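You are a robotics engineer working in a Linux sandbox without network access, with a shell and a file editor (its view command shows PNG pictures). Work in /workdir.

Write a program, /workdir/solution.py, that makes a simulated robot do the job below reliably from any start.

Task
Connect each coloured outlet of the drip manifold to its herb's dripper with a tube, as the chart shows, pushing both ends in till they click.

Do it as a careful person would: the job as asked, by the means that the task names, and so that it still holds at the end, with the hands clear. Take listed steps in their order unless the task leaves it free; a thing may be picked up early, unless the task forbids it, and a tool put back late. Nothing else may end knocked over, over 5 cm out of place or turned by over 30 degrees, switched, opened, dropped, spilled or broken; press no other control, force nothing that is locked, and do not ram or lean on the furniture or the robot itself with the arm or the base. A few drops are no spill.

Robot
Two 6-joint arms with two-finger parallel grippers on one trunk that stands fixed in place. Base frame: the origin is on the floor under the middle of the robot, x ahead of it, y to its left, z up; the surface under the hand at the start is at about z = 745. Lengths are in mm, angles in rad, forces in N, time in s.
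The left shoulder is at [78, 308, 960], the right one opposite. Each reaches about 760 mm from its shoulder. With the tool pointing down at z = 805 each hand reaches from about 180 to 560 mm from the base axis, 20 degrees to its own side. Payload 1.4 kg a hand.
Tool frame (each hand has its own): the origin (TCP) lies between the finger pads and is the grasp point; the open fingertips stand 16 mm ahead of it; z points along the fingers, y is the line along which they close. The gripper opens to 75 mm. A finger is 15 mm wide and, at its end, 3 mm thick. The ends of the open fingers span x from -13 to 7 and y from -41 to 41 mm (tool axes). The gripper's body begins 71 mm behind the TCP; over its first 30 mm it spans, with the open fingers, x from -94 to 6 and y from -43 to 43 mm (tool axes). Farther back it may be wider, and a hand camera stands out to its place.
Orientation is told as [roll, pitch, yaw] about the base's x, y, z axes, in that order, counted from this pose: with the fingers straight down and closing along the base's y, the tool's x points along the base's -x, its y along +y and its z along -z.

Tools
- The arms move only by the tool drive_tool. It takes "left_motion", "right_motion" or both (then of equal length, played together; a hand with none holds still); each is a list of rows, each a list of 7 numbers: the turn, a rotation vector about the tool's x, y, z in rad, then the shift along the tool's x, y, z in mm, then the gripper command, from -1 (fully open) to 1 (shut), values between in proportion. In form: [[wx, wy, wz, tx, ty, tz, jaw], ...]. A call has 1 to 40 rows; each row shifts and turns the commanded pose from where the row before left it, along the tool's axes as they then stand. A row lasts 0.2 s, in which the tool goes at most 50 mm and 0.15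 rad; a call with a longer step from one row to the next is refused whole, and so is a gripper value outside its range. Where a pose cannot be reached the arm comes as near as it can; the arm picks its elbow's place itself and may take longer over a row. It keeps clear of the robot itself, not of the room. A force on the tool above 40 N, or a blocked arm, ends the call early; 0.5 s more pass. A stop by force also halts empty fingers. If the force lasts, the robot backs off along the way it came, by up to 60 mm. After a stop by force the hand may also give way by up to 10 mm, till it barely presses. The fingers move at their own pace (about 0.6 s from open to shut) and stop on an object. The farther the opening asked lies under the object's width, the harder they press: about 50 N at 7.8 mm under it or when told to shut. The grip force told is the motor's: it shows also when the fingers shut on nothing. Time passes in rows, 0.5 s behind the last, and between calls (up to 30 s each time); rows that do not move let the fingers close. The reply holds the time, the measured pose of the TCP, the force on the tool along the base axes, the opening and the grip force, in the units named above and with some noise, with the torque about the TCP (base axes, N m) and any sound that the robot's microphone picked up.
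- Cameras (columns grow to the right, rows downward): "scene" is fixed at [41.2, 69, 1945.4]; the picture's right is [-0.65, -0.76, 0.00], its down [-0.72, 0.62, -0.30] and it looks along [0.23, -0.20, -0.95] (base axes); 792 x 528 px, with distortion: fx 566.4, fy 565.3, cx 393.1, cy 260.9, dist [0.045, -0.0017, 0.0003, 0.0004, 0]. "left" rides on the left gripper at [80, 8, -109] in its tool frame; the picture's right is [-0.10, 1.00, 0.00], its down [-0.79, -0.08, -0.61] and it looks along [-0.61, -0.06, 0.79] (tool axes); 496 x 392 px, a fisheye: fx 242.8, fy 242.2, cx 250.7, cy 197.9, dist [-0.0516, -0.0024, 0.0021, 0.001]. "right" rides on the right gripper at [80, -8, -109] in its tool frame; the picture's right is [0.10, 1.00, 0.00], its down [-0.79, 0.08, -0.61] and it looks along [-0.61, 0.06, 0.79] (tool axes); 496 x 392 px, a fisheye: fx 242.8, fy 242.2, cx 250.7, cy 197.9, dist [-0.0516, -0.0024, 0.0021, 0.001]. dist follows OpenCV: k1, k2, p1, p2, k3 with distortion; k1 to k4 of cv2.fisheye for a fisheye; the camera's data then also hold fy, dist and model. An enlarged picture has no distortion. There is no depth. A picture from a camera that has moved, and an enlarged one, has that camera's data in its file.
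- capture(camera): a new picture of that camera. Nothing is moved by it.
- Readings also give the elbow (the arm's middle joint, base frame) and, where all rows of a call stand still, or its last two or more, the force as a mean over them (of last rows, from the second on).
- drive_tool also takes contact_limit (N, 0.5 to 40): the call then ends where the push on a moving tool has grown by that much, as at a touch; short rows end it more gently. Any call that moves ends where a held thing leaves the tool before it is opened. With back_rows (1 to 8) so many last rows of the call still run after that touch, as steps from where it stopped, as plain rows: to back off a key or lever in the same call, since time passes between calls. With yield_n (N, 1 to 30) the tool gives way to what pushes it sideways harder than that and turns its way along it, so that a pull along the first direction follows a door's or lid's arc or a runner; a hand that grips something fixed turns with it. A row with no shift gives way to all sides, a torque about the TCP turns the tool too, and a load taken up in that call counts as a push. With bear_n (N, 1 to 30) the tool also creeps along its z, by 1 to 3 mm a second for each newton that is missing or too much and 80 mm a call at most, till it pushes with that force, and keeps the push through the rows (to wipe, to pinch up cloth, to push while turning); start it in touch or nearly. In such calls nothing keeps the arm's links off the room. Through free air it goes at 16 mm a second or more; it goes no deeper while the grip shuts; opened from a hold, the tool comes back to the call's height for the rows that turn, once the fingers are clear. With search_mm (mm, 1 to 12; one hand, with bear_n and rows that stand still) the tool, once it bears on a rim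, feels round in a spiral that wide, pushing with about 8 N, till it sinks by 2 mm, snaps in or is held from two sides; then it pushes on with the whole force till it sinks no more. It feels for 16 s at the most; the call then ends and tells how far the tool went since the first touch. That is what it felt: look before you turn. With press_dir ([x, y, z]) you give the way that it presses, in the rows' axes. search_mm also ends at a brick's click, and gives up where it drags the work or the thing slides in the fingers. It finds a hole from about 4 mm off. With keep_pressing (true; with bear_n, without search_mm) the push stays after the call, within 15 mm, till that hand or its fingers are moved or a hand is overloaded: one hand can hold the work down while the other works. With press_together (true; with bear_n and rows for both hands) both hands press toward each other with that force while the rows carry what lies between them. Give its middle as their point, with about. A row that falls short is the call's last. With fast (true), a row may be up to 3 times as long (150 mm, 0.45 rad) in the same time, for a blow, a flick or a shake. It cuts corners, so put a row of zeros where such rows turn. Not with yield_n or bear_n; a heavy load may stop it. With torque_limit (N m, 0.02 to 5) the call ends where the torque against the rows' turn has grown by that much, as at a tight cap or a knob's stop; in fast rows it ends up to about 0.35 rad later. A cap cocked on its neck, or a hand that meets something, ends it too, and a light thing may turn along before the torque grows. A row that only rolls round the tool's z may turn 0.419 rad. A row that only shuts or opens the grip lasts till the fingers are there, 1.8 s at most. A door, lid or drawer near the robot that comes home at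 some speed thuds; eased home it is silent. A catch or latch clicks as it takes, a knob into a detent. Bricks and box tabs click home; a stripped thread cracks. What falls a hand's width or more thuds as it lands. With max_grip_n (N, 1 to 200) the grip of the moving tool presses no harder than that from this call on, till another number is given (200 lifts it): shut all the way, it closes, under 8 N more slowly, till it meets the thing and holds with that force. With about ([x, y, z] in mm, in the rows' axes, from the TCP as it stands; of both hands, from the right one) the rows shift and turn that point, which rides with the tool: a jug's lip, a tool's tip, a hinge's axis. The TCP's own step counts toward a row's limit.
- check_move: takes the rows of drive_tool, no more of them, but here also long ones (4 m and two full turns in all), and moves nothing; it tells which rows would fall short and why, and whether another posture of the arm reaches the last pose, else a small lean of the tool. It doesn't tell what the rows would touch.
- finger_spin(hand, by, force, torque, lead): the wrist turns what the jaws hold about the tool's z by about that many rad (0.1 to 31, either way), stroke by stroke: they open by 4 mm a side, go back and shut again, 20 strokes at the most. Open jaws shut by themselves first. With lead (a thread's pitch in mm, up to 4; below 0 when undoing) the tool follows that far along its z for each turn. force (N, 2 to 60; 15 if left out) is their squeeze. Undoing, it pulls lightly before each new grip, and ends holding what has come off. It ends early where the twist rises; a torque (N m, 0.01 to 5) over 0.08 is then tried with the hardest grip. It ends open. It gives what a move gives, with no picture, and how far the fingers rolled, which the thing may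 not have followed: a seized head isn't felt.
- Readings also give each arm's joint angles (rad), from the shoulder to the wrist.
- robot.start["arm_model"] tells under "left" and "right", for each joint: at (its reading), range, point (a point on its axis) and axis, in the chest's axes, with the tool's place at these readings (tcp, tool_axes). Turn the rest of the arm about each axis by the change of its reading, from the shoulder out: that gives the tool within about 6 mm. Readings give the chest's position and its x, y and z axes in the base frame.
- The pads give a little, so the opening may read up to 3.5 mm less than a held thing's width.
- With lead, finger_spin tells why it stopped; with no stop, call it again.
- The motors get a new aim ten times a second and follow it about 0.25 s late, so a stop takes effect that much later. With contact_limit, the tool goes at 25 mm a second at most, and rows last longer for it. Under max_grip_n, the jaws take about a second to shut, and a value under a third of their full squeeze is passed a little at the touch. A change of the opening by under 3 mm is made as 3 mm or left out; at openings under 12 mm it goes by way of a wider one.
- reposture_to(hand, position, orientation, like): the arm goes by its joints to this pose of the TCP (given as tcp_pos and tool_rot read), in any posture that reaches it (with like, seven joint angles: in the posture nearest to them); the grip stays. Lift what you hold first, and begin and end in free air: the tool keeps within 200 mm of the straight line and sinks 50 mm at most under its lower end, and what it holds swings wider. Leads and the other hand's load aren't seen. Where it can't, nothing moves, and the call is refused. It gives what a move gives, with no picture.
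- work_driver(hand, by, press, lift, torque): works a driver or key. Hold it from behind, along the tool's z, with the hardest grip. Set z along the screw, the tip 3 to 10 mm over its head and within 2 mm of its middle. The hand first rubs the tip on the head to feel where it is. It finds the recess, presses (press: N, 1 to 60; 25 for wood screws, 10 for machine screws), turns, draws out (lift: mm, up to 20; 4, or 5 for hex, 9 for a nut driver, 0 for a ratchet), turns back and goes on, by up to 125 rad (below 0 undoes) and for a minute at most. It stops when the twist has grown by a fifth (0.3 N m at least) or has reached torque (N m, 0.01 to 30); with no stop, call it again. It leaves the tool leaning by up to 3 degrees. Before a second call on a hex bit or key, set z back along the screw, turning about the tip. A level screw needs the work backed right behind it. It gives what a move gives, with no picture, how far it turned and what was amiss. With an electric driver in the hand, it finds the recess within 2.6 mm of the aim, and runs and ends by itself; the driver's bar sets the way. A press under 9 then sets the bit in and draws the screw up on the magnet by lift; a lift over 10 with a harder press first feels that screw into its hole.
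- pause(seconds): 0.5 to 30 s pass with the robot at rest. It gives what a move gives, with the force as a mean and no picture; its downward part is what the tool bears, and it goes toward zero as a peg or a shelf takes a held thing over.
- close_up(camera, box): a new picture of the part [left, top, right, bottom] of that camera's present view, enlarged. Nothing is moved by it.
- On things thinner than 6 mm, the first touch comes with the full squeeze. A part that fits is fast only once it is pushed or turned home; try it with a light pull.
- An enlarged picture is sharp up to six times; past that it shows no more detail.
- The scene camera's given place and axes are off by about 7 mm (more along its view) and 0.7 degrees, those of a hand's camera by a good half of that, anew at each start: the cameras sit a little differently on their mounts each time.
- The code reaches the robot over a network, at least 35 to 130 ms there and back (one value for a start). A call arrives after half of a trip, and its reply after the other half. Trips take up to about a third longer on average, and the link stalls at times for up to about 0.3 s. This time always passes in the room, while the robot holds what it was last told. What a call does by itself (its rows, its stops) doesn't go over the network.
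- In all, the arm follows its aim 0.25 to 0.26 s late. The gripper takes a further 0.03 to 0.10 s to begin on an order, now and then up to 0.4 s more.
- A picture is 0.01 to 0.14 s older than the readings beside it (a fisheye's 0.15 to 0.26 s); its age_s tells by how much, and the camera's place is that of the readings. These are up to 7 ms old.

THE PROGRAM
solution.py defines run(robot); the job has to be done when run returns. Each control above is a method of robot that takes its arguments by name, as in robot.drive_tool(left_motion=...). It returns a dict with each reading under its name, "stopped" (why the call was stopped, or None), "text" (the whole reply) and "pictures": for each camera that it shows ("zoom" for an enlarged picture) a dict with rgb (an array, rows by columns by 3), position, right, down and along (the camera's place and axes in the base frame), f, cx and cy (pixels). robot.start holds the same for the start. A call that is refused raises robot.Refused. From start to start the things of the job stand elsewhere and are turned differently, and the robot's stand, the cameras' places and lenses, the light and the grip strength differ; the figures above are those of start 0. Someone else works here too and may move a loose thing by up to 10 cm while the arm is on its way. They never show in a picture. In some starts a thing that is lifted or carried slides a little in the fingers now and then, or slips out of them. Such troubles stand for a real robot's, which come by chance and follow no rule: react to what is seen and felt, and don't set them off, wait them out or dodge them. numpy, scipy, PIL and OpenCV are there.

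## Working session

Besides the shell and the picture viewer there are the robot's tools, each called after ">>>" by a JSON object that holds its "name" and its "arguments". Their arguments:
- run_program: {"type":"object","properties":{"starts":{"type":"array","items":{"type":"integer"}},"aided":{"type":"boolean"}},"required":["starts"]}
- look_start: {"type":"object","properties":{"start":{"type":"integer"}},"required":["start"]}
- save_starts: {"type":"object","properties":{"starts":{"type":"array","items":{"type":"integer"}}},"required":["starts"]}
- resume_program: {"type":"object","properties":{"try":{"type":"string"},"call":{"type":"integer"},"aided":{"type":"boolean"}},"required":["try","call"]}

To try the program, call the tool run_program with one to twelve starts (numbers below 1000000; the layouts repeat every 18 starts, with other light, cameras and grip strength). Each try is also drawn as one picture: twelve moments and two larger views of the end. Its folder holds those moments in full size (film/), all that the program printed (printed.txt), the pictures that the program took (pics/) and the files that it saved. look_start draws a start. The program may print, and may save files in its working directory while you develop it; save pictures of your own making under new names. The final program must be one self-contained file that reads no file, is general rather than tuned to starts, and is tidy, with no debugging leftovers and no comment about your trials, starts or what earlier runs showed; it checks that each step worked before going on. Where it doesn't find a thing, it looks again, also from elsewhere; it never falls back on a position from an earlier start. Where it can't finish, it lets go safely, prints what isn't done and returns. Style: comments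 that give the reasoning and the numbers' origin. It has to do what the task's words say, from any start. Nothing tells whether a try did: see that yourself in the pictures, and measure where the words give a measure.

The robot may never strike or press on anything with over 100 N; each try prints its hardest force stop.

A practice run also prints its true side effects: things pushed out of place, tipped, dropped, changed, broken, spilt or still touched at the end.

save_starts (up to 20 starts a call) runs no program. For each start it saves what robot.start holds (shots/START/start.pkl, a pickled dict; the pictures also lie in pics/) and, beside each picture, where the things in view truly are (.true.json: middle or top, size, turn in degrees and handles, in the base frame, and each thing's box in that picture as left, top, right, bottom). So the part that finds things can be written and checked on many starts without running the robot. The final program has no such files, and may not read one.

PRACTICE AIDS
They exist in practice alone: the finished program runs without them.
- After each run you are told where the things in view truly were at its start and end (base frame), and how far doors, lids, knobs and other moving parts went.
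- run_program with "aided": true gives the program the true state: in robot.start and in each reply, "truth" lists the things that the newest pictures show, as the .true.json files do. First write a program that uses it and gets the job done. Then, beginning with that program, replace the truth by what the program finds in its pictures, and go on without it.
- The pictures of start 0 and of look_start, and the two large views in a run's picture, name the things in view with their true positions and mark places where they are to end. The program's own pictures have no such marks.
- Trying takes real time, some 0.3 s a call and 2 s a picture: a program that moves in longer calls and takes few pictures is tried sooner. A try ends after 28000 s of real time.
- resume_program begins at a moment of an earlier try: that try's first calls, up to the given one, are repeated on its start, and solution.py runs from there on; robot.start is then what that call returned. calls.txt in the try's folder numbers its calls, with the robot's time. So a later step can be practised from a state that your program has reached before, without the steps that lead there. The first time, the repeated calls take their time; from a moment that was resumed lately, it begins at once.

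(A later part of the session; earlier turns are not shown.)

```bash
cd /workdir; cat src/f_arm.py src/g_room.py
```

```text
# ---------------------------------------------------------------- calibration

class Calibration:
    """Kalman filter for where the rig stands and for what each arm's readings miss.

    The readings come from the motors, so each joint has an unknown offset, the shoulder sags with reach, and the
    camera sits a little off its mount. Every picture of the rig tells the camera's true pose and so improves these.
    """
    PER_ARM = 13

    def __init__(self, rig):
        self.state = np.r_[rig.t, azimuth_of(rig.R[:, 0]), np.zeros(2 * self.PER_ARM)]
        # Doubts as the data sheet gives them: scene camera about 20 mm at the table, tool 2 to 6 degrees over six
        # joints, camera mount 4 mm and 0.4 degrees.
        arm = np.r_[[1.6 * DEG] * 6, [3.5] * 3, [0.4 * DEG] * 3, 0.15 * DEG]
        self.cover = np.diag(np.r_[15, 15, 1, 1.5 * DEG, arm, arm] ** 2)

    def own(self, hand):
        first = 4 + self.PER_ARM * HANDS.index(hand)
        return np.arange(first, first + self.PER_ARM)

    def rig(self, state=None):
        state = self.state if state is None else state
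        return Pose(state[:3], rot(UP * state[3]))

    def offsets(self, hand, q, state=None):
        own = (self.state if state is None else state)[self.own(hand)]
        reach = UPPER_ARM * np.sin(q[1]) + FOREARM * np.sin(q[1] + q[2])
        return own[:6] + np.eye(6)[1] * (own[12] + 0.1 * DEG) * (reach - 300) / 100

    def camera(self, arm, q, state=None):
        own = (self.state if state is None else state)[self.own(arm.hand)]
        tool = Pose(*arm.kin.pose(q + self.offsets(arm.hand, q, state)))
        return tool @ arm.mount.nudged(own[6:12], arm.mount.t)

    def mismatch(self, arm, q, seen, state):
        """The nudge about the camera that takes its modelled pose in the rig's frame to the seen one."""
        model = self.rig(state).inverse() @ self.camera(arm, q, state)
        return np.r_[seen.t - model.t, rotvec(seen.R @ model.R.T)]

    def rates(self, arm, q, seen, state):
        now, rates = self.mismatch(arm, q, seen, state), np.zeros((6, len(state)))
        for i in np.r_[0:4, self.own(arm.hand)]:
            rates[:, i] = (now - self.mismatch(arm, q, seen, state + 1e-4 * np.eye(len(state))[i])) / 1e-4
        return now, rates

    def doubt(self, arm):
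        """How far off (mm, degrees) the camera's present pose relative to the rig may be."""
        _, rates = self.rates(arm, arm.q, self.rig().inverse() @ self.camera(arm, arm.q), self.state)
        variance = np.diag(rates @ self.cover @ rates.T)
        return np.sqrt(variance[:3].max()) + 1.5, np.sqrt(variance[3:].max()) / DEG + 0.4

    def learn(self, arm, seen, information):
        """Takes in one sighting of the camera's pose in the rig's frame; an implausible one is refused."""
        # Play in the gears leaves about 1 mm and 0.25 degrees that no offset explains.
        noise = np.linalg.inv(spread(1., 0.25)) + np.linalg.inv(information + spread(30, 10))
        state = self.state
        for _ in range(3):
            miss, rates = self.rates(arm, arm.q, seen, state)
            miss = miss + rates @ (state - self.state)
            weight = np.linalg.inv(rates @ self.cover @ rates.T + noise)
            gain = self.cover @ rates.T @ weight
            state = self.state + gain @ miss
        if miss @ weight @ miss > 40:
            return False
        self.state, self.cover = state, self.cover - gain @ rates @ self.cover
        return True


# ---------------------------------------------------------------- moving an arm

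# Both measured from command against reading: how far friction holds a joint behind its command, and the torque
# (N mm) that a joint gives for each radian by which the command leads it.
FRICTION_LAG = np.array([0.1, 0.25, 0.22, 0.18, 0.2, 0.14]) * DEG
STIFFNESS = np.array([80., 80., 80., 12., 10., 10.]) * 1000
JAW_OPEN, JAW_SHUT = -1., 1.
PARKED = np.array([-1.45, -0.25, 1.75, 1.45, np.pi / 2, 0.])      # folded, hand high, turned out to its own side
FINGER_FRONT, FINGER_TIP = 5., 16.5          # the fingers' side toward the camera (x) and their ends (z)


class Trouble(Exception):
    """A step did not work; the caller decides whether to try again."""


def jaw_for(opening):
    return 1 - 2 * opening / 75


def finger_thickness(z):
    return np.interp(z, [-55, -42, -10, 16], [27, 24, 10, 3])


class Arm:
    """One arm and its camera. Poses given to it and told by it are true ones, by the calibration."""

    def __init__(self, robot, hand):
        self.robot, self.hand, self.kin = robot, hand, Kinematics(robot.start, hand)
        self.calibration, self.jaw, self.droop = None, JAW_OPEN, np.zeros(6)
        self.take_readings(robot.start)
        self.aim = self.read
        self.lens = View(robot.start['pictures'][hand])
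        self.mount = self.read.inverse() @ Pose(self.lens.position, self.lens.axes)

    def take_readings(self, reply):
        tool = Rotation.from_euler('xyz', reply[self.hand + '_tool_rot']).as_matrix() @ tool_axes(0.)
        self.read = Pose(reply[self.hand + '_tcp_pos'], tool)
        q = self.kin.joints(self.read.t, self.read.R)
        self.q = np.array(reply[self.hand + '_joint angles'])[JOINTS] if q is None else q
        self.width, self.force = reply[self.hand + '_gripper_width'], np.array(reply[self.hand + '_wrist_force'])
        self.heard = str(reply.get('heard', ''))

    @property
    def pose(self):
        return Pose(*self.kin.pose(self.q + self.calibration.offsets(self.hand, self.q)))

    def joints_for(self, pose):
        """The readings at which the tool truly has this pose, or None."""
        q = self.kin.joints(pose.t, pose.R)
        return None if q is None else q - self.calibration.offsets(self.hand, q)

    def margin(self, pose):
        q = self.joints_for(pose)
        return -1. if q is None else self.kin.margin(q)

    def bracing(self, q, force, at):
        """How far each joint's command has to lead so that the point at (tool axes) pushes with this force.

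        The wrist is several times softer than the shoulder, so a command that merely lies deeper would push askew.
        """
        tcp, R, points, axes = self.kin.chain(q)
        return (axes * np.cross(tcp + R @ at - points, force)).sum(1) / STIFFNESS

    def give(self, direction, at):
        """How many mm the point at gives way for each newton in this direction."""
        return float(self.bracing(self.q, direction, at) ** 2 @ STIFFNESS)

    def rows(self, path):
        steps = [a.inverse() @ b for a, b in zip([self.aim] + path, path)]
        return [[float(x) for x in (*rotvec(s.R), *s.t, self.jaw)] for s in steps]

    def drive(self, path, **options):
        """Runs through these commanded poses, or raises Trouble if the arm is stopped or falls short."""
        for first in range(0, len(path), 40):
            part = path[first:first + 40]
            reply = self.robot.drive_tool(**{self.hand + '_motion': self.rows(part)}, **options)
            self.take_readings(reply)
            if reply['stopped'] or 'out of reach' in reply['text']:      # the robot goes on from where the tool is
                self.aim, self.droop = self.read, np.zeros(6)
                raise Trouble(reply['stopped'] or 'the arm fell short')
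            self.aim = part[-1]

    def path_through(self, stations, speed):
        """Commanded poses, at most speed mm apart, with the joints turning evenly from one station to the next."""
        first, path = self.kin.joints(self.aim.t, self.aim.R), []
        first = self.q if first is None else first
        for last in stations:
            at = lambda s: Pose(*self.kin.pose(first + s * (last - first)))
            probe = [at(s) for s in np.linspace(0, 1, 9)]
            steps = [a.inverse() @ b for a, b in zip(probe, probe[1:])]
            count = int(8.4 * max(max(norm(s.t) / speed, norm(rotvec(s.R)) / 0.14) for s in steps)) + 1
            path += [at(s) for s in np.arange(1, count + 1) / count]
            first = last
        return path + path[-1:]      # the last row lets the arm come to rest

    def move(self, *poses, speed=45., force=None, at=None, free=True):
        """Goes through these poses to the last, where it pushes with force, if that is given.

        Each joint is led by its friction lag. After a move through free air, what it still missed corrects the droop;
        only in part, since every move also has a random error of about 0.8 mm.
        """
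        targets = [self.joints_for(pose) for pose in poses]
        if any(q is None or self.kin.margin(q) < 0 for q in targets):
            raise Trouble('a pose is out of reach')
        way = targets[-1] - ([self.q] + targets)[-2]
        lead = np.sign(way) * FRICTION_LAG * (np.abs(way) > 0.06 * DEG)
        if force is not None:
            lead = lead + self.bracing(targets[-1], force, at)
        stations = [np.clip(q + self.droop + lead * (q is targets[-1]), self.kin.low + 0.005, self.kin.high - 0.005)
                    for q in targets]
        self.drive(self.path_through(stations, speed))
        if free and force is None:
            self.droop = np.clip(self.droop + 0.4 * (targets[-1] - self.q), -1.5 * DEG, 1.5 * DEG)

    def settle(self, pose, within, speed=20.):
        for _ in range(3):
            self.move(pose, speed=speed)
            if norm(self.pose.t - pose.t) < within:
                break

    def grip(self, jaw, **options):
        self.jaw = jaw
        self.drive([self.aim], **options)

    def true_view(self, picture):
        view = View(picture)
        told = Pose(*self.kin.pose(self.q)) @ self.mount
        true = self.calibration.camera(self, self.q) @ told.inverse() @ Pose(view.position, view.axes)
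        view.position, view.axes = true.t, true.R
        return view

    def look(self):
        return self.true_view(self.robot.capture(camera=self.hand)['pictures'][self.hand])

    def look_closely(self, points, border):
        """An enlarged picture of these points with border mm around them."""
        camera = self.calibration.camera(self, self.q)
        self.lens.position, self.lens.axes = camera.t, camera.R
        box = self.lens.box_around(points, border)
        return self.true_view(self.robot.close_up(camera=self.hand, box=box)['pictures']['zoom'])

    def sight_rig(self, view):
        """Finds the rig in this picture and learns from it. Returns the rig's pose in the picture's frame, or None."""
        found = locate_rig(view, self.calibration.rig(), *self.calibration.doubt(self), hidden=self.hides())
        if found is None:
            return None
        rig, _, information = found
        seen = rig.inverse() @ Pose(view.position, view.axes)
        if not self.calibration.learn(self, seen, information):
            return None
        camera = self.calibration.camera(self, self.q)
        view.position, view.axes = camera.t, camera.R
        return camera @ seen.inverse()

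    def hides(self):
        """A test of which points this hand's own fingers or body hide from its camera."""
        to_tool, half = self.pose.inverse(), self.width / 2

        def hidden(view, points):
            eye = to_tool(view.position)
            rays = to_tool(points) - eye
            share = (FINGER_FRONT - eye[0]) / np.minimum(rays[..., 0], -1e-6)      # where a ray passes the fingers
            y, z = np.abs(eye[1] + share * rays[..., 1]), eye[2] + share * rays[..., 2]
            return (z < -55) | ((z < FINGER_TIP) & (y > half - 0.5) & (y < half + finger_thickness(z)))
        return hidden


# ---------------------------------------------------------------- what the hand has to keep clear of

@functools.lru_cache
def hand_shape(opening):
    """Balls (centre in tool axes, radius) that outline the hand, so close that no socket fits between them.

    The fingers' outline was measured in pictures; the body's size is the data sheet's.
    """
    back = lambda z: np.interp(z, [-53, -38, 16], [-94, -60, -8])
    outline = [(x, z) for z in np.linspace(16, -53, 6) for x in np.linspace(back(z), 7, 2 - int(back(z) / 16))[1:]] \
        + [(back(z), z) for z in np.r_[np.linspace(16, -38, 11), np.linspace(-41, -53, 5)]]
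    # The fingertips may come nearer to things than the rest: their place is known best.
    fingers = [[x, side * (opening / 2 + finger_thickness(z)), z, -6 * (z > 0)] for side in (-1, 1) for x, z in outline]
    body = [[x, y, z, 0] for x in np.linspace(-94, 6, 7) for y in np.linspace(-43, 43, 6) for z in (-71, -101)
            if z == -71 or abs(y) == 43 or x in (-94, 6)]
    camera = [[20, 0, -108, 8], [40, 0, -108, 8], [60, 0, -110, 8], [86, 0, -122, 20]]
    wrist = [[-44, 0, -125, 35], [*WRIST, 40]]
    balls = np.array(fingers + body + camera + wrist, float)
    return balls[:, :3], balls[:, 3]


def outside(*excess):
    """Distance to a box or cylinder from how far a point exceeds it in each of its directions; negative inside."""
    excess = np.array(np.broadcast_arrays(*excess))
    return np.linalg.norm(np.maximum(excess, 0), axis=0) + np.minimum(excess.max(0), 0)


def between(value, low, high):
    return np.maximum(low - value, value - high)


def body_distance(points):
    """Distance to the robot's base plate and the arms' columns, sized by where check_move stops the hand."""
    x, y, z = points.T
    plate = outside(x - 161, np.abs(y) - 441, between(z, 811, 857))
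    columns = outside(np.hypot(x - 60, np.abs(y) - 300) - 52, between(z, 830, 985))
    return np.minimum(plate, columns)


def rig_distance(points, filled, spared=None):
    """Distance of points in the rig's frame to manifold, planter, plants, plugs and all sockets but the spared one."""
    x, y, z = points.T
    pipe = outside(np.hypot(x, z - 24) - np.where(np.abs(y) > 193, 17.5, 14.5), between(y, -232, 262))
    feet = outside(np.abs(x) - 31, between(np.abs(y), 193, 215), z - 8)
    walls = np.maximum(between(x, 76, 228), np.abs(y) - 269)
    planter = np.minimum(outside(walls, z - 58), outside(between(walls, -9, 0), z - 71))
    plants = outside(between(x, 170, 225), np.abs(y) - 255, z - 140)
    apart = np.hypot(x - SOCKETS[:, :1], y - SOCKETS[:, 1:2])
    sockets = outside(apart - 12.3, z - SOCKETS[:, 2:])[np.arange(len(SOCKETS)) != spared]
    plugs = outside(apart - BODY_RADIUS, z - SOCKETS[:, 2:] - BODY_LENGTH)[sorted(filled)]
    return np.min([pipe, feet, planter, plants, *sockets, *plugs], 0)


def arch(first, second):
    """Points along a tube that is plugged into both sockets, in the rig's frame: it leaves both straight up."""
    a, b = SOCKETS[[first, second]] + UP * BODY_LENGTH
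    s = np.linspace(0, 1, 20)[:, None]
    rise = UP * (225 - 0.55 * norm(b - a))      # makes the curve as long as a tube
    return (1 - s) ** 3 * a + 3 * s * (1 - s) * ((1 - s) * (a + rise) + s * (b + rise)) + s ** 3 * b


def tightness(value, least, ample):
    """A cost: nothing from ample on, 1 at least, and prohibitive below that."""
    return np.inf if value < least else (max(ample - value, 0) / (ample - least)) ** 2


class Room:
    """What stands on the table, and what it costs an arm to take a pose among it."""

    def __init__(self, calibration):
        self.calibration, self.filled, self.joined, self.blocked = calibration, set(), [], []

    def posture_cost(self, arm, q, opening):
        """Nearness of these joint readings to the joints' limits and the robot's own body."""
        cost = tightness(arm.kin.margin(q), 0.02, 0.2) if q is not None else np.inf
        if cost < np.inf:
            centres, radii = hand_shape(opening)
            tcp, R, joints, _ = arm.kin.chain(q)
            clear = body_distance(np.vstack([centres @ R.T + tcp, joints[3]])) - np.r_[radii, 40]
            cost += tightness(clear.min(), 1, 16)
        return cost

    def cost(self, arm, pose, opening, socket=None):
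        cost = self.posture_cost(arm, arm.joints_for(pose), opening)
        if cost < np.inf:
            centres, radii = hand_shape(opening)
            points = (self.calibration.rig().inverse() @ pose)(centres)
            cost += 2 * tightness((rig_distance(points, self.filled, socket) - radii).min(), 3, 14)
            cost += tightness((points[:, 2] - radii)[centres[:, 2] < -20].min(), 6, 24)
            cost += 3 * sum(norm(pose.t - other.t) < 20 and norm(rotvec(pose.R.T @ other.R)) < 0.25 for other in self.blocked)
            for pair in self.joined:      # a tube may be pushed aside, but it is better left alone
                apart = np.linalg.norm(arch(*pair)[:, None] - points, axis=2) - radii
                cost += 0.1 * np.clip(1 - apart.min(1) / 20, 0, 1).sum()
        return cost
```

```bash
cd /workdir; cat src/h_plan.py
```

```text
# ---------------------------------------------------------------- choosing grasps and yaws

GRASP_SLANT = 68 * DEG      # with less, the palm meets the table or the tube's arch
PUSH_SLANT = 20 * DEG       # the push then points nearly at the wrist, and the camera stays high
MOST_PUSH = 36.             # covers the 25 N that the tightest fit takes, with joint friction; the arm stops at 40 N
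HELD_WIDTH = 13.
# A tube that is plugged in at one end arches over and comes down about this far away, its free connector leaning
# so far from the vertical (outlet, dripper).
SPAN, LANDING_TILT = (245., 225.), (52 * DEG, 40 * DEG)


def grasp_pose(connector, roll, twist, slant, opening):
    """The tool pose that takes the connector with this slant.

    The hand may be rolled about the connector's axis, and twisted about its own: closing turns the connector into line.
    """
    R = rot(connector.z * roll) @ tool_axes(azimuth_of(-connector.z), slant - tilt_of(connector)) @ rot(UP * twist)
    pose = Pose(connector([0, 0, -OVERHANG]) - R @ PINCH, R)
    lowest = pose(hand_shape(opening)[0])[:, 2].min()
    return Pose(pose.t + UP * max(0., TABLE - lowest), R)


def cheapest_grasp(room, arm, connector, options):
    """Of options (cost, grasp), the one of the least cost with the room's added; a grasp is as grasp_pose takes it."""
    best = (np.inf, None)
    for cost, grasp in sorted(options):
        if cost >= best[0]:
            break
        pose = grasp_pose(connector, *grasp)
        lifted_by = pose(PINCH)[2] - connector([0, 0, -OVERHANG])[2]
        cost += tightness(-lifted_by, -8, -3.5) * 3
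        if cost < best[0]:
            cost += room.cost(arm, pose, grasp[3])
        if cost < best[0]:
            cost += 0.3 * room.posture_cost(arm, arm.joints_for(raised(pose, 45)), grasp[3])
        if cost < best[0]:
            best = cost, grasp
    return best


def awkwardness(tilt, roll, twist, opening):
    """A roll lifts one finger off a connector that lies flat; a twisted hand needs a wider opening."""
    return (roll * np.sin(tilt) ** 3 / (22 * DEG)) ** 2 + (roll / (80 * DEG)) ** 2 + (twist / (20 * DEG)) ** 2 \
        + (0.3 + abs(twist) / (15 * DEG)) * (opening < 30)


def best_grasp(room, arm, connector, coarse=False):
    """The least cost at which this arm can take the connector for plugging, and the grasp for that."""
    tilt = tilt_of(connector)
    rolls = np.arange(-60, 61, 30 if coarse else 15) * DEG
    twists = [0.] if coarse else np.array([0, -14, 14, -28, 28]) * DEG
    slants = [s for s in np.arange(28, 93, 8) * DEG if -30 * DEG < s - tilt < 40 * DEG]
    options = [(awkwardness(tilt, roll, twist, opening) + ((slant - GRASP_SLANT) / (25 * DEG)) ** 2,
                (roll, twist, slant, opening))
               for roll, twist, slant, opening in itertools.product(rolls, twists, slants, (34., 23.))]
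    best = cheapest_grasp(room, arm, connector, [option for option in options if option[0] < 4])
    return best if best[0] < 4.5 else (np.inf, None)


def any_grasp(room, arm, connector):
    """Like best_grasp, but just for moving the connector to a better place: at any slant and either way round."""
    tilt = tilt_of(connector)
    options = [(awkwardness(tilt, roll, twist, opening) + (lean / (40 * DEG)) ** 2 + back / 6,
                (roll, twist + back, tilt + lean, opening))
               for roll, twist, back, lean, opening in itertools.product(
                   np.arange(-45, 46, 15) * DEG, np.array([0, -20, 20, -35, 35]) * DEG, (0, np.pi),
                   np.arange(-48, 49, 12) * DEG, (34., 23.))]
    return cheapest_grasp(room, arm, connector, [option for option in options if option[0] < 7])


def flat_at(point, azimuth):
    """A connector lying on the table with its tube toward the azimuth."""
    return placed([point[0], point[1], TABLE + BODY_RADIUS], -heading(azimuth))


def best_bed(room, arm, arms, held, others):
    """Where to put down a loose tube so that it can be taken well: the tool pose to let go in, and the tube's azimuth."""
    rig, best = room.calibration.rig(), (np.inf, None, None)
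    for x, y, side, azimuth in itertools.product((-60, -10), (320, 370, 420), (-1, 1), np.arange(-90, 91, 15) * DEG):
        bed = flat_at(rig([x, side * y, 0]), azimuth)
        tube = rig.inverse()(bed(np.outer(np.arange(0, -301, -30), UP)))
        cost = (azimuth / (60 * DEG)) ** 2 + norm(bed.t - arm.pose.t) / 400 + sum(norm(c.t - bed.t) < 45 for c in others) \
            + tightness(rig_distance(tube, room.filled).min(), -30, 20) + max(0., np.abs(tube[:, 1]).max() - 480) / 50
        for lean in np.array([-10, 10, 30]) * DEG:
            R = tool_axes(azimuth + np.pi * (slant_of(held) < 0), lean)
            lowest = min((R @ held(TIP))[2], (R @ held(TAIL))[2], (R @ held.t)[2] - BODY_RADIUS, (R @ PINCH)[2] - 10)
            pose = Pose([*(bed.t - R @ held.t)[:2], TABLE + 4 - lowest], R)
            total = cost + (room.cost(arm, pose, 30.) if cost < best[0] else 0)
            if total < best[0]:
                total += min(best_grasp(room, other, bed, coarse=True)[0] for other in arms)
            if total < best[0]:
                best = total, pose, azimuth
    return best[1:]


def plug_pose(top, yaw, held, height=-SPIGOT_LENGTH):
    """The tool pose that holds the connector upright with its tip this high over a socket's top."""
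    R = tool_axes(yaw, slant_of(held))
    R = turn_onto(R @ held.z, -UP) @ R
    return Pose(top + UP * height - R @ held(TIP), R)


def push_cost(room, arm, socket, yaw, slant):
    """The cost of pushing a connector home at this yaw and slant."""
    held = held_as(slant)
    pose = plug_pose(room.calibration.rig()(SOCKETS[socket]), yaw, held)
    cost = room.cost(arm, pose, 26., socket)
    if cost < np.inf:
        q = arm.joints_for(pose)
        cost += 0.5 * room.posture_cost(arm, q + arm.bracing(q, -UP * MOST_PUSH, held(TIP)), HELD_WIDTH)
    return cost


def best_lean(room, arm, socket, yaw, slant):
    """The least cost of pivoting a connector of this slant at the socket, and the hand's lean for that.

    The spigot should start at most 40 degrees off the vertical, or it may jam against the socket's side.
    """
    top, best = room.calibration.rig()(SOCKETS[socket]), (np.inf, None)
    liked = float(np.clip(slant - 40 * DEG, PUSH_SLANT, 45 * DEG))
    for change in np.array([0, 6, -6, 12, -12, 18]) * DEG:
        cost, R = (change / (12 * DEG)) ** 2, tool_axes(yaw, liked + change)
        for ahead, height in ((34, 22), (8, 30)):      # where the pads are as the swing begins and ends
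            if cost < best[0]:
                pose = Pose(top + ahead * heading(yaw) + height * UP - R @ PINCH, R)
                cost += 0.3 * room.cost(arm, pose, HELD_WIDTH, socket)
        if cost < best[0]:
            best = cost, liked + change
    return best


def best_plugging(room, arm, socket, slant, tube_toward, leeway):
    """The least cost of plugging a connector held at this slant, with the yaw and the slant to do it at.

    The tube leaves the hand on the palm's side, so the yaw should lie within about leeway of where the tube goes.
    """
    best = (np.inf, None, None)
    turns = np.arange(-2 * leeway, 2.01 * leeway, 10 * DEG)
    options = [(0.6 * (turn / leeway) ** 2 + (change / (14 * DEG)) ** 2, tube_toward + turn, PUSH_SLANT + change)
               for turn in turns for change in np.array([0, 12, -12]) * DEG]
    for cost, yaw, pushed_at in sorted(options):
        if cost >= best[0]:
            break
        cost += push_cost(room, arm, socket, yaw, pushed_at)
        if cost < best[0]:      # pivoting often ends some degrees short
            cost += 0.3 * min(push_cost(room, arm, socket, yaw, pushed_at + 10 * DEG), 3.)
        if cost < best[0]:
            cost += best_lean(room, arm, socket, yaw, slant)[0]
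        if cost < best[0]:
            best = cost, yaw, pushed_at
    return best


def landing(room, socket, azimuth):
    """How the free connector comes to rest when the tube is laid from this socket toward the azimuth."""
    tilt = LANDING_TILT[socket >= COUNT]
    axis = np.sin(tilt) * heading(azimuth) - np.cos(tilt) * UP
    face = room.calibration.rig()(SOCKETS[socket]) + SPAN[socket >= COUNT] * heading(azimuth)
    return placed([face[0], face[1], TABLE + resting_height(axis)], axis)


def is_clear(room, connector, by=0.):
    points = room.calibration.rig().inverse()(connector([TIP, TAIL / 2, TAIL * 1.4]))
    return rig_distance(points, room.filled).min() > by


def lands_freely(room, connector):
    """On bare table between the planter's back and the table's edge, which lies 110 mm or more before the manifold."""
    return -95 < room.calibration.rig().inverse()(connector(TIP))[0] < 228 and is_clear(room, connector, 12)


def best_finishing(room, arm, first, second, slant=GRASP_SLANT):
    """best_plugging for the second end of a tube that is plugged in at first."""
    back = azimuth_of(room.calibration.rig().R @ (SOCKETS[first] - SOCKETS[second]))
    return best_plugging(room, arm, second, slant, back, 80 * DEG)


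def best_laying(room, arms, pair, failed=()):
    """For each arm that may start the tube: the least cost, the socket to fill first and where to lay the tube.

    failed lists the sockets and azimuths that have been tried in vain.
    """
    best = {arm: (np.inf, None, None) for arm in arms}
    for first, second in (pair, pair[::-1]):
        finish = {arm: best_finishing(room, arm, first, second)[0] for arm in arms}
        azimuths = np.arange(-180, 180, 5) * DEG
        retake = np.full(len(azimuths), 5.)
        for i, azimuth in enumerate(azimuths):
            free_end = landing(room, first, azimuth)
            if lands_freely(room, free_end):
                for arm in [arm for arm in arms if finish[arm] < np.inf]:
                    retake[i] = min(retake[i], best_grasp(room, arm, free_end, coarse=True)[0] + 0.5 * finish[arm])
        # The tube comes down some degrees off where it is aimed, so the neighbouring azimuths count too.
        likely = sum(share * np.roll(retake, k - 2) for k, share in enumerate((0.1, 0.25, 0.3, 0.25, 0.1)))
        for socket, azimuth in failed:
            likely += (socket == first) * (0.7 + 1.5 * (np.abs(wrap(azimuths - azimuth)) < 12 * DEG))
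        for i, arm in itertools.product(sorted(np.flatnonzero(retake < 5), key=likely.__getitem__), arms):
            if likely[i] < best[arm][0]:
                cost = likely[i] + best_plugging(room, arm, first, GRASP_SLANT, azimuths[i], 20 * DEG)[0]
                if cost < best[arm][0]:
                    best[arm] = cost, first, azimuths[i]
    return best
```

```bash
cd /workdir; cat src/i_steps.py
```

```text
# ---------------------------------------------------------------- the steps of the job

CLEAR_HEIGHT = TABLE + 250      # over the arches of plugged tubes
SWING_HEIGHT = TABLE + 340      # a tube held by one end then hangs clear of the table and the plants


class Steps:
    """Travelling, looking, taking and plugging."""

    def __init__(self, robot):
        self.robot, self.arms = robot, [Arm(robot, hand) for hand in HANDS]
        self.room, self.working, self.taken_at, self.held = None, None, None, None

    @property
    def rig(self):
        return self.room.calibration.rig()

    # ------------------------------------------------------------ travelling

    def above(self, arm, pose, height):
        """The pose lifted to about this height, its fingers tipped outward as far as the arm needs for that."""
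        q = arm.joints_for(pose)
        if q is None:
            raise Trouble('a pose is out of reach')
        across, least = arm.kin.chain(q)[3][1], min(arm.kin.margin(q) - 0.01, 0.06)
        for lower, tip in itertools.product((0, 30, 60, 90), np.arange(0, 66, 6) * DEG):
            high = Pose([*pose.t[:2], max(height - lower, pose.t[2])], rot(-across * tip) @ pose.R)
            if arm.margin(high) > least and self.room.posture_cost(arm, arm.joints_for(high), 30.) < 1.5:
                return high
        return pose

    def travel(self, arm, goal, height=CLEAR_HEIGHT):
        """Up, over and down to the goal. The other arm is parked first."""
        if self.working not in (None, arm):
            self.park(self.working)
        self.working = arm
        near = norm((goal.t - arm.pose.t)[:2]) < 60 and norm(rotvec(goal.R.T @ arm.pose.R)) < 0.8
        arm.move(*([] if near else [self.above(arm, arm.pose, height), self.above(arm, goal, height)]), goal)

    def park(self, arm):
        arm.move(self.above(arm, arm.pose, CLEAR_HEIGHT), Pose(*arm.kin.pose(PARKED)))
        self.working = None

    def viewpoint(self, arm, target, distance, yaw):
        """A pose near this yaw from which the camera sees the target beside the fingers, or None."""
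        best = (np.inf, None)
        for turn, lean in itertools.product(np.arange(-100, 101, 20) * DEG, np.arange(-20, 41, 10) * DEG):
            cost = (turn / (60 * DEG)) ** 2 + ((lean + 10 * DEG) / (35 * DEG)) ** 2
            if cost < best[0]:
                R = tool_axes(yaw + turn, lean)
                pose = Pose(target - R @ (arm.mount.t + distance * unit([-0.2, 0, 1])), R)
                best = min(best, (cost + self.room.cost(arm, pose, 50.), pose), key=lambda option: option[0])
        return best[1]

    # ------------------------------------------------------------ taking a connector

    def connectors_in(self, arm, view, wanted):
        """The connectors in this picture that are not plugged in; wanted tests a rough position beforehand."""
        plugs = [self.rig(SOCKETS[i] + UP * BODY_LENGTH / 2) for i in self.room.filled]
        fits = []
        for spot in teal_spots(view):
            if any(norm(view.project(plug) - spot) < 10 * view.pixels_per_mm(plug) for plug in plugs):
                continue
            connector, merit = connector_on_table(view, spot)
            if not wanted(connector.t) or any(norm(view.project(middle_of(c)) - spot) < 4 for c, _ in fits):
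                continue
            if merit > 0.75 and tilt_of(connector) > 75 * DEG and is_clear(self.room, connector):
                fits.append((connector, 0.6))
            elif merit > 0.15:
                zoom = arm.look_closely(middle_of(connector), 45)
                fits += [fit for fit in fits_in(zoom, arm.hides()) if fit[1] > 0.3]
                if fits: note('zoom', zoom, conn=max(fits, key=lambda f: f[1] - norm(view.project(middle_of(f[0])) - spot))[0])  #dbg
        found = []
        for connector, _ in sorted(fits, key=lambda fit: -fit[1]):
            apart = lambda point: norm(cross(point - view.position, unit(middle_of(connector) - view.position)))
            if all(apart(point) > 9 for point in plugs + [middle_of(other) for other in found]):
                found.append(connector)
        return found

    def see_resting(self, arm, connector):
        """A close look at a connector that should still be about where it was."""
        view = arm.look_closely(connector([TIP, TAIL]), 22)
        change = lambda c: norm(c.t - connector.t) / 100 + angle_between(c.z, connector.z) / 3
        found, merit = max(fits_in(view, arm.hides(), [connector]), key=lambda fit: fit[1] - change(fit[0]))
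        note('rest', view, conn=found, tool=arm.pose, w=arm.width); print(f'  rest q {merit:.2f} tilt {tilt_of(found) / DEG:.0f} az {azimuth_of(found.z) / DEG:.0f}', self.rig.inverse()(found([0, 0, -10])), self.robot.near(found.t))  #dbg
        if merit < 0.2 or norm(found.t - connector.t) > 35:
            raise Trouble('the connector is not where it was seen')
        return found

    def see_held(self, arm, guesses, top=None):
        """The connector in the hand, in tool axes, and the picture that shows it, with a socket's top if given."""
        points = (arm.pose @ guesses[0])([TIP, TAIL])
        view = arm.look_closely(points if top is None else np.vstack([points, top, top - UP * 14]), 9)
        # A socket's hole looks just like the tip, so the tip counts only while it is seen well beside that.
        with_tip = top is None or angle_between(points[0] - view.position, top - view.position) > 3.5 * DEG
        held, quality = refine_held(view, arm.pose, guesses, arm.hides(), with_tip)
        if quality < 0.6:
            guesses = guesses + search_held(view, arm.pose, arm.hides())
            held, quality = refine_held(view, arm.pose, guesses, arm.hides(), with_tip)
        c = arm.pose @ held; print(f'  held slant {slant_of(held) / DEG:.1f} lat {held.z[1] / DEG:.1f} face', held.t, f'over {overhang_of(held):.1f} q {quality:.2f} tilt {tilt_of(c) / DEG:.1f} w {arm.width}', self.robot.near(c.t))  #dbg
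        if top is None or quality < 0.3: note('held', view, conn=c, tool=arm.pose, w=arm.width)  #dbg
        if arm.width < 9 or quality < 0.3:
            raise Trouble('the connector is not in the hand')
        self.held = held
        return held, view

    def take(self, arm, connector, choose=best_grasp):
        """Picks up a connector that was seen a moment ago, and returns how it is held."""
        grasp = None
        for height in (60., 22.):
            grasp = choose(self.room, arm, connector)[1] or grasp
            if grasp is None:
                raise Trouble('the connector cannot be reached')
            print('  grasp', np.array(grasp[:3]) / DEG, grasp[3])  #dbg
            arm.jaw = jaw_for(grasp[3])
            self.travel(arm, self.above(arm, grasp_pose(connector, *grasp), connector.t[2] + height))
            connector = self.see_resting(arm, connector)
        for lift in (14, 6, 6):      # the hand may nudge the tube as it comes down, so it looks once more
            pose = grasp_pose(connector, *grasp)
            arm.settle(raised(pose, lift), 1.5)
            arm.move(raised(pose, -1), speed=8, free=False)
            connector = self.see_resting(arm, connector)
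            miss = grasp_pose(connector, *grasp)(PINCH) - arm.pose(PINCH)
            print(f'  miss {miss @ connector.z:.1f}', miss @ pose.R, arm.force)  #dbg
            if abs(miss @ connector.z) < 2.5 and norm(miss) < 4.5:
                break
        if norm(miss) > 7:
            self.room.blocked.append(pose)
            raise Trouble('the hand does not get down to the connector')
        self.taken_at = arm.pose
        seen = arm.pose.inverse() @ connector
        self.held = held_as(slant_of(seen), overhang_of(seen))
        arm.grip(JAW_SHUT, max_grip_n=200)
        arm.move(self.above(arm, pose, pose.t[2] + 35), speed=15)
        return self.see_held(arm, [self.held] + [held_as(slant_of(seen) + d * DEG, overhang_of(seen)) for d in (10, -10)])[0]

    def put_down(self, arm, others):
        """Lays the loose tube that the hand holds on a free part of the table."""
        pose, azimuth = best_bed(self.room, arm, self.arms, self.held, others)
        if pose is None:
            raise Trouble('there is no place to put the tube')
        shifted_out = (Pose(pose.t + out * heading(azimuth) + 100 * UP, pose.R) for out in (180, 120, 60, 0))
        far = next((far for far in shifted_out if arm.margin(far) > 0.05), pose)
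        arm.move(self.above(arm, arm.pose, SWING_HEIGHT), self.above(arm, far, SWING_HEIGHT), speed=30)
        arm.move(raised(pose, 40), pose, speed=20)
        self.let_go(arm)

    def let_go(self, arm):
        arm.grip(jaw_for(26))
        arm.move(self.above(arm, arm.pose, arm.pose.t[2] + 60), speed=15)

    # ------------------------------------------------------------ plugging

    def see_both(self, arm, socket, top, guesses):
        """The held connector and the socket's top from one picture, so that the camera's errors cancel."""
        held, view = self.see_held(arm, guesses, top)
        guess, best = Pose(self.rig.t + top - self.rig(SOCKETS[socket]), self.rig.R), (0.35, top)
        for doubt in (1.5, 4.):
            reaches = np.array([1.7 * doubt, doubt, 1.2, 0.8, 0.5]) * view.pixels_per_mm(top)
            rig, quality, _ = fit_edges([view], rig_outline([socket], arm.hides()), guess, top,
                                        spread([doubt, doubt, doubt / 2], 0.2), reaches)
            best = max(best, (quality, rig(SOCKETS[socket])), key=lambda fit: fit[0])
            if quality > 0.65:
                break
        quality, top = best; note('both', view, conn=arm.pose @ held, rig=Pose(self.rig.t + top - self.rig(SOCKETS[socket]), self.rig.R), tool=arm.pose, w=arm.width); print(f'     socket q {quality:.2f}', top - self.rig(SOCKETS[socket]), 'tip', tool_axes(azimuth_of(-arm.pose.R[:, 0])).T @ ((arm.pose @ held)(TIP) - top) * [-1, 1, -1])  #dbg
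        return held, best[1]

    def pivot(self, arm, socket, top, yaw, lean, slant, held):
        """Turns the connector between the pads to this slant.

        With a light grip, the spigot's tip is held against the socket's side while the hand swings over it.
        """
        ahead, R, lever = heading(yaw), tool_axes(yaw, lean), overhang_of(held) + SPIGOT_LENGTH
        rest = top + ahead * (SOCKET_SIZES[socket][0] + 1.5) - UP * 5.5
        at_tilt = lambda tilt: Pose(rest + lever * (np.sin(tilt) * ahead + np.cos(tilt) * UP) - R @ PINCH, R)
        first, last = slant_of(held) - lean, max(slant - lean - 8 * DEG, -18 * DEG)      # it springs back by about 8
        start = Pose(rest + 4 * ahead - R @ held(TIP), R)
        arm.move(raised(start, 12), speed=15)
        arm.move(start, speed=8)
        arm.grip(JAW_SHUT, max_grip_n=3)
        push = 3.
        for share in (0.5, 1., 1., 1.):
            pose = at_tilt(first + share * (last - first))
            arm.move(pose, speed=6, force=-push * ahead, at=PINCH)
            short = (arm.pose(PINCH) - pose(PINCH)) @ ahead
            print(f'  pivot push {push:.1f} short {short:.1f} dz {(arm.pose(PINCH) - pose(PINCH))[2]:.1f} give {arm.give(ahead, PINCH):.1f}', arm.force, self.robot.grip)  #dbg
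            if share == 1 and short < 2:
                break
            push = float(np.clip(push + short / arm.give(ahead, PINCH), 0, 9))
        reached = lean + np.arcsin(np.clip((arm.pose(PINCH) - rest) @ ahead / lever, -1, 1))
        arm.grip(JAW_SHUT, max_grip_n=200)
        arm.move(Pose(arm.pose.t + 3 * ahead, R), Pose(arm.pose.t + 3 * ahead + 14 * UP, R), speed=10, free=False)
        guesses = [held_as(reached + d * DEG, overhang_of(held)) for d in (8, 0, 20)]
        return self.see_both(arm, socket, top, guesses + [held])

    def straighten(self, arm, socket, top, yaw, slant, held):
        """Pivots till the connector is held near enough to the planned slant."""
        for _ in range(3):
            worse = push_cost(self.room, arm, socket, yaw, slant_of(held)) - push_cost(self.room, arm, socket, yaw, slant)
            lean = best_lean(self.room, arm, socket, yaw, slant_of(held))[1]
            if lean is None or slant_of(held) < slant + (15 if worse < 1 else 5) * DEG:
                break
            held, top = self.pivot(arm, socket, top, yaw, lean, slant, held)
        return held, top

    def enter(self, arm, socket, top, yaw, held):
        """Sets the spigot into the hole with a light push; where it meets the rim instead, it aims anew."""
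        arm.move(plug_pose(top, yaw, held, 7.), speed=15)
        held, top = self.see_both(arm, socket, top, [held])
        for _ in range(6):
            arm.settle(plug_pose(top, yaw, held, 3.), 1.2, speed=10)
            arm.move(plug_pose(top, yaw, held, -3.), speed=4, force=-UP * 6., at=held(TIP))
            held, top = self.see_both(arm, socket, top, [held])
            tip = (arm.pose @ held)(TIP) - top
            if tip[2] < -1.5 and norm(tip[:2]) < 3:
                return held, top
            arm.move(raised(arm.pose, 5), speed=10, free=False)
        raise Trouble('the spigot does not find the hole')

    def press(self, arm, yaw, held):
        """Pushes straight down, harder step by step, till the click is heard."""
        for force in (15., 22., 29., MOST_PUSH):
            arm.move(plug_pose((arm.pose @ held)(TIP), yaw, held, 0.), speed=10, force=-UP * force, at=held(TIP))
            print('  press', force, arm.force, self.robot.near(arm.pose.t))  #dbg
            if 'snap' in arm.heard or 'click' in arm.heard:
                return True
        return False

    def plug(self, arm, socket, yaw, slant, held):
        """From a little above the socket to the click, and then the hand lets go and backs off."""
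        view = arm.look()
        rig = arm.sight_rig(view) or self.rig
        note('rig', view, rig=rig)  #dbg
        held, top = self.see_both(arm, socket, rig(SOCKETS[socket]), [held])
        for _ in range(3):
            held, top = self.straighten(arm, socket, top, yaw, slant, held)
            if not 10 < overhang_of(held) < 24:      # the fingertips would meet the socket, or hold only the taper
                raise Trouble('the connector has slid in the fingers')
            held, top = self.enter(arm, socket, top, yaw, held)
            entered = arm.pose
            clicked = self.press(arm, yaw, held)
            eased = Pose([*entered.t[:2], max(arm.pose.t[2], plug_pose(top, yaw, held).t[2])], entered.R)
            arm.move(eased, speed=12, force=-UP * 3., at=held(TIP))
            held, top = self.see_both(arm, socket, top, [held])
            if clicked:
                self.room.filled.add(socket)
                return self.let_go(arm)
            arm.move(raised(arm.pose, 16), speed=8, free=False)
            held, top = self.see_both(arm, socket, top, [held])
        raise Trouble('the connector does not click')

    def over_socket(self, arm, socket, toward, leeway, held):
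        """The yaw and slant to plug at, and the pose in which the hand waits beside the socket's top."""
        _, yaw, slant = best_plugging(self.room, arm, socket, slant_of(held), toward, leeway)
        if yaw is None:
            raise Trouble('the socket cannot be reached')
        R = tool_axes(yaw, best_lean(self.room, arm, socket, yaw, slant_of(held))[1])
        return yaw, slant, Pose(self.rig(SOCKETS[socket]) + 18 * heading(yaw) + 14 * UP - R @ held(TIP), R)

    def lay(self, arm, socket, azimuth, held):
        """Carries a loose tube to the socket and lets its hanging end down toward the azimuth."""
        yaw, slant, goal = self.over_socket(arm, socket, azimuth, 20 * DEG, held)
        options = [Pose(goal.t + out * heading(azimuth) + 55 * UP, tool_axes(yaw + share * wrap(azimuth - yaw), 20 * DEG))
                   for out in (90, 60, 30) for share in (1., 0.66, 0.33, 0.)]
        outside_pose = next((pose for pose in options if self.room.cost(arm, pose, HELD_WIDTH) < 3), raised(goal, 30))
        print(f'  lay az {azimuth / DEG:.0f} yaw {yaw / DEG:.0f} slant {slant / DEG:.0f} lay yaw {azimuth_of(-outside_pose.R[:, 0]) / DEG:.0f}')  #dbg
        high = self.above(arm, outside_pose, SWING_HEIGHT)
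        arm.move(self.above(arm, arm.pose, SWING_HEIGHT), high, speed=30)
        self.robot.film()  #dbg
        arm.move(outside_pose, raised(goal, 15), goal, speed=20)
        self.robot.film()  #dbg
        return yaw, slant

    def swing(self, arm, first, goal):
        """Carries the free end of a tube that is plugged in at first to the goal, within the tube's length."""
        anchor, stations = self.rig(SOCKETS[first]), []
        for pose in (arm.pose, goal):
            out = (pose.t - anchor) * [1, 1, 0]
            nearer = Pose(pose.t - unit(out) * max(0., norm(out) - 150), pose.R)
            stations.append(self.above(arm, nearer if arm.margin(nearer) > 0.02 else pose, anchor[2] + 150))
        arm.move(*stations, speed=25)
        self.robot.film()  #dbg
        arm.move(goal, speed=25)
        self.robot.film()  #dbg

    def bring(self, arm, first, socket, held):
        """Carries the free end of a plugged tube over to its other socket."""
        back = azimuth_of(self.rig.R @ (SOCKETS[first] - SOCKETS[socket]))
        yaw, slant, goal = self.over_socket(arm, socket, back, 80 * DEG, held)
        print(f'  bring yaw {wrap(yaw) / DEG:.0f} slant {slant / DEG:.0f}')  #dbg
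        self.swing(arm, first, goal)
        return yaw, slant

    def unplug(self, arm, socket, toward):
        """Pulls the connector out of this socket, from which its tube leads toward an azimuth. Returns how it is held."""
        self.room.filled.discard(socket)
        _, yaw, slant = best_plugging(self.room, arm, socket, PUSH_SLANT, toward, 30 * DEG)
        self.room.filled.add(socket)
        if yaw is None:
            raise Trouble('the socket cannot be reached')
        held, connector = held_as(slant), placed(self.rig(SOCKETS[socket]), -UP)
        arm.jaw = jaw_for(40)
        for height in (45, 15, 0):
            pose = plug_pose(connector.t, yaw, held)
            self.travel(arm, raised(pose, height))
            connector = self.see_resting(arm, connector)
        arm.settle(plug_pose(connector.t, yaw, held), 1.5, speed=8)
        arm.grip(JAW_SHUT, max_grip_n=200)
        self.taken_at, self.held = None, held
        self.room.filled.discard(socket)
        pose = arm.pose
        for force in (10., 18., 26., 34.):
            arm.move(raised(pose, 4), speed=10, force=UP * force, at=held(TIP))
            if arm.pose.t[2] > pose.t[2] + 0.3 * force + 8:
                break
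        arm.move(raised(pose, 35), speed=15, free=False)
        return self.see_held(arm, [held])[0]
```

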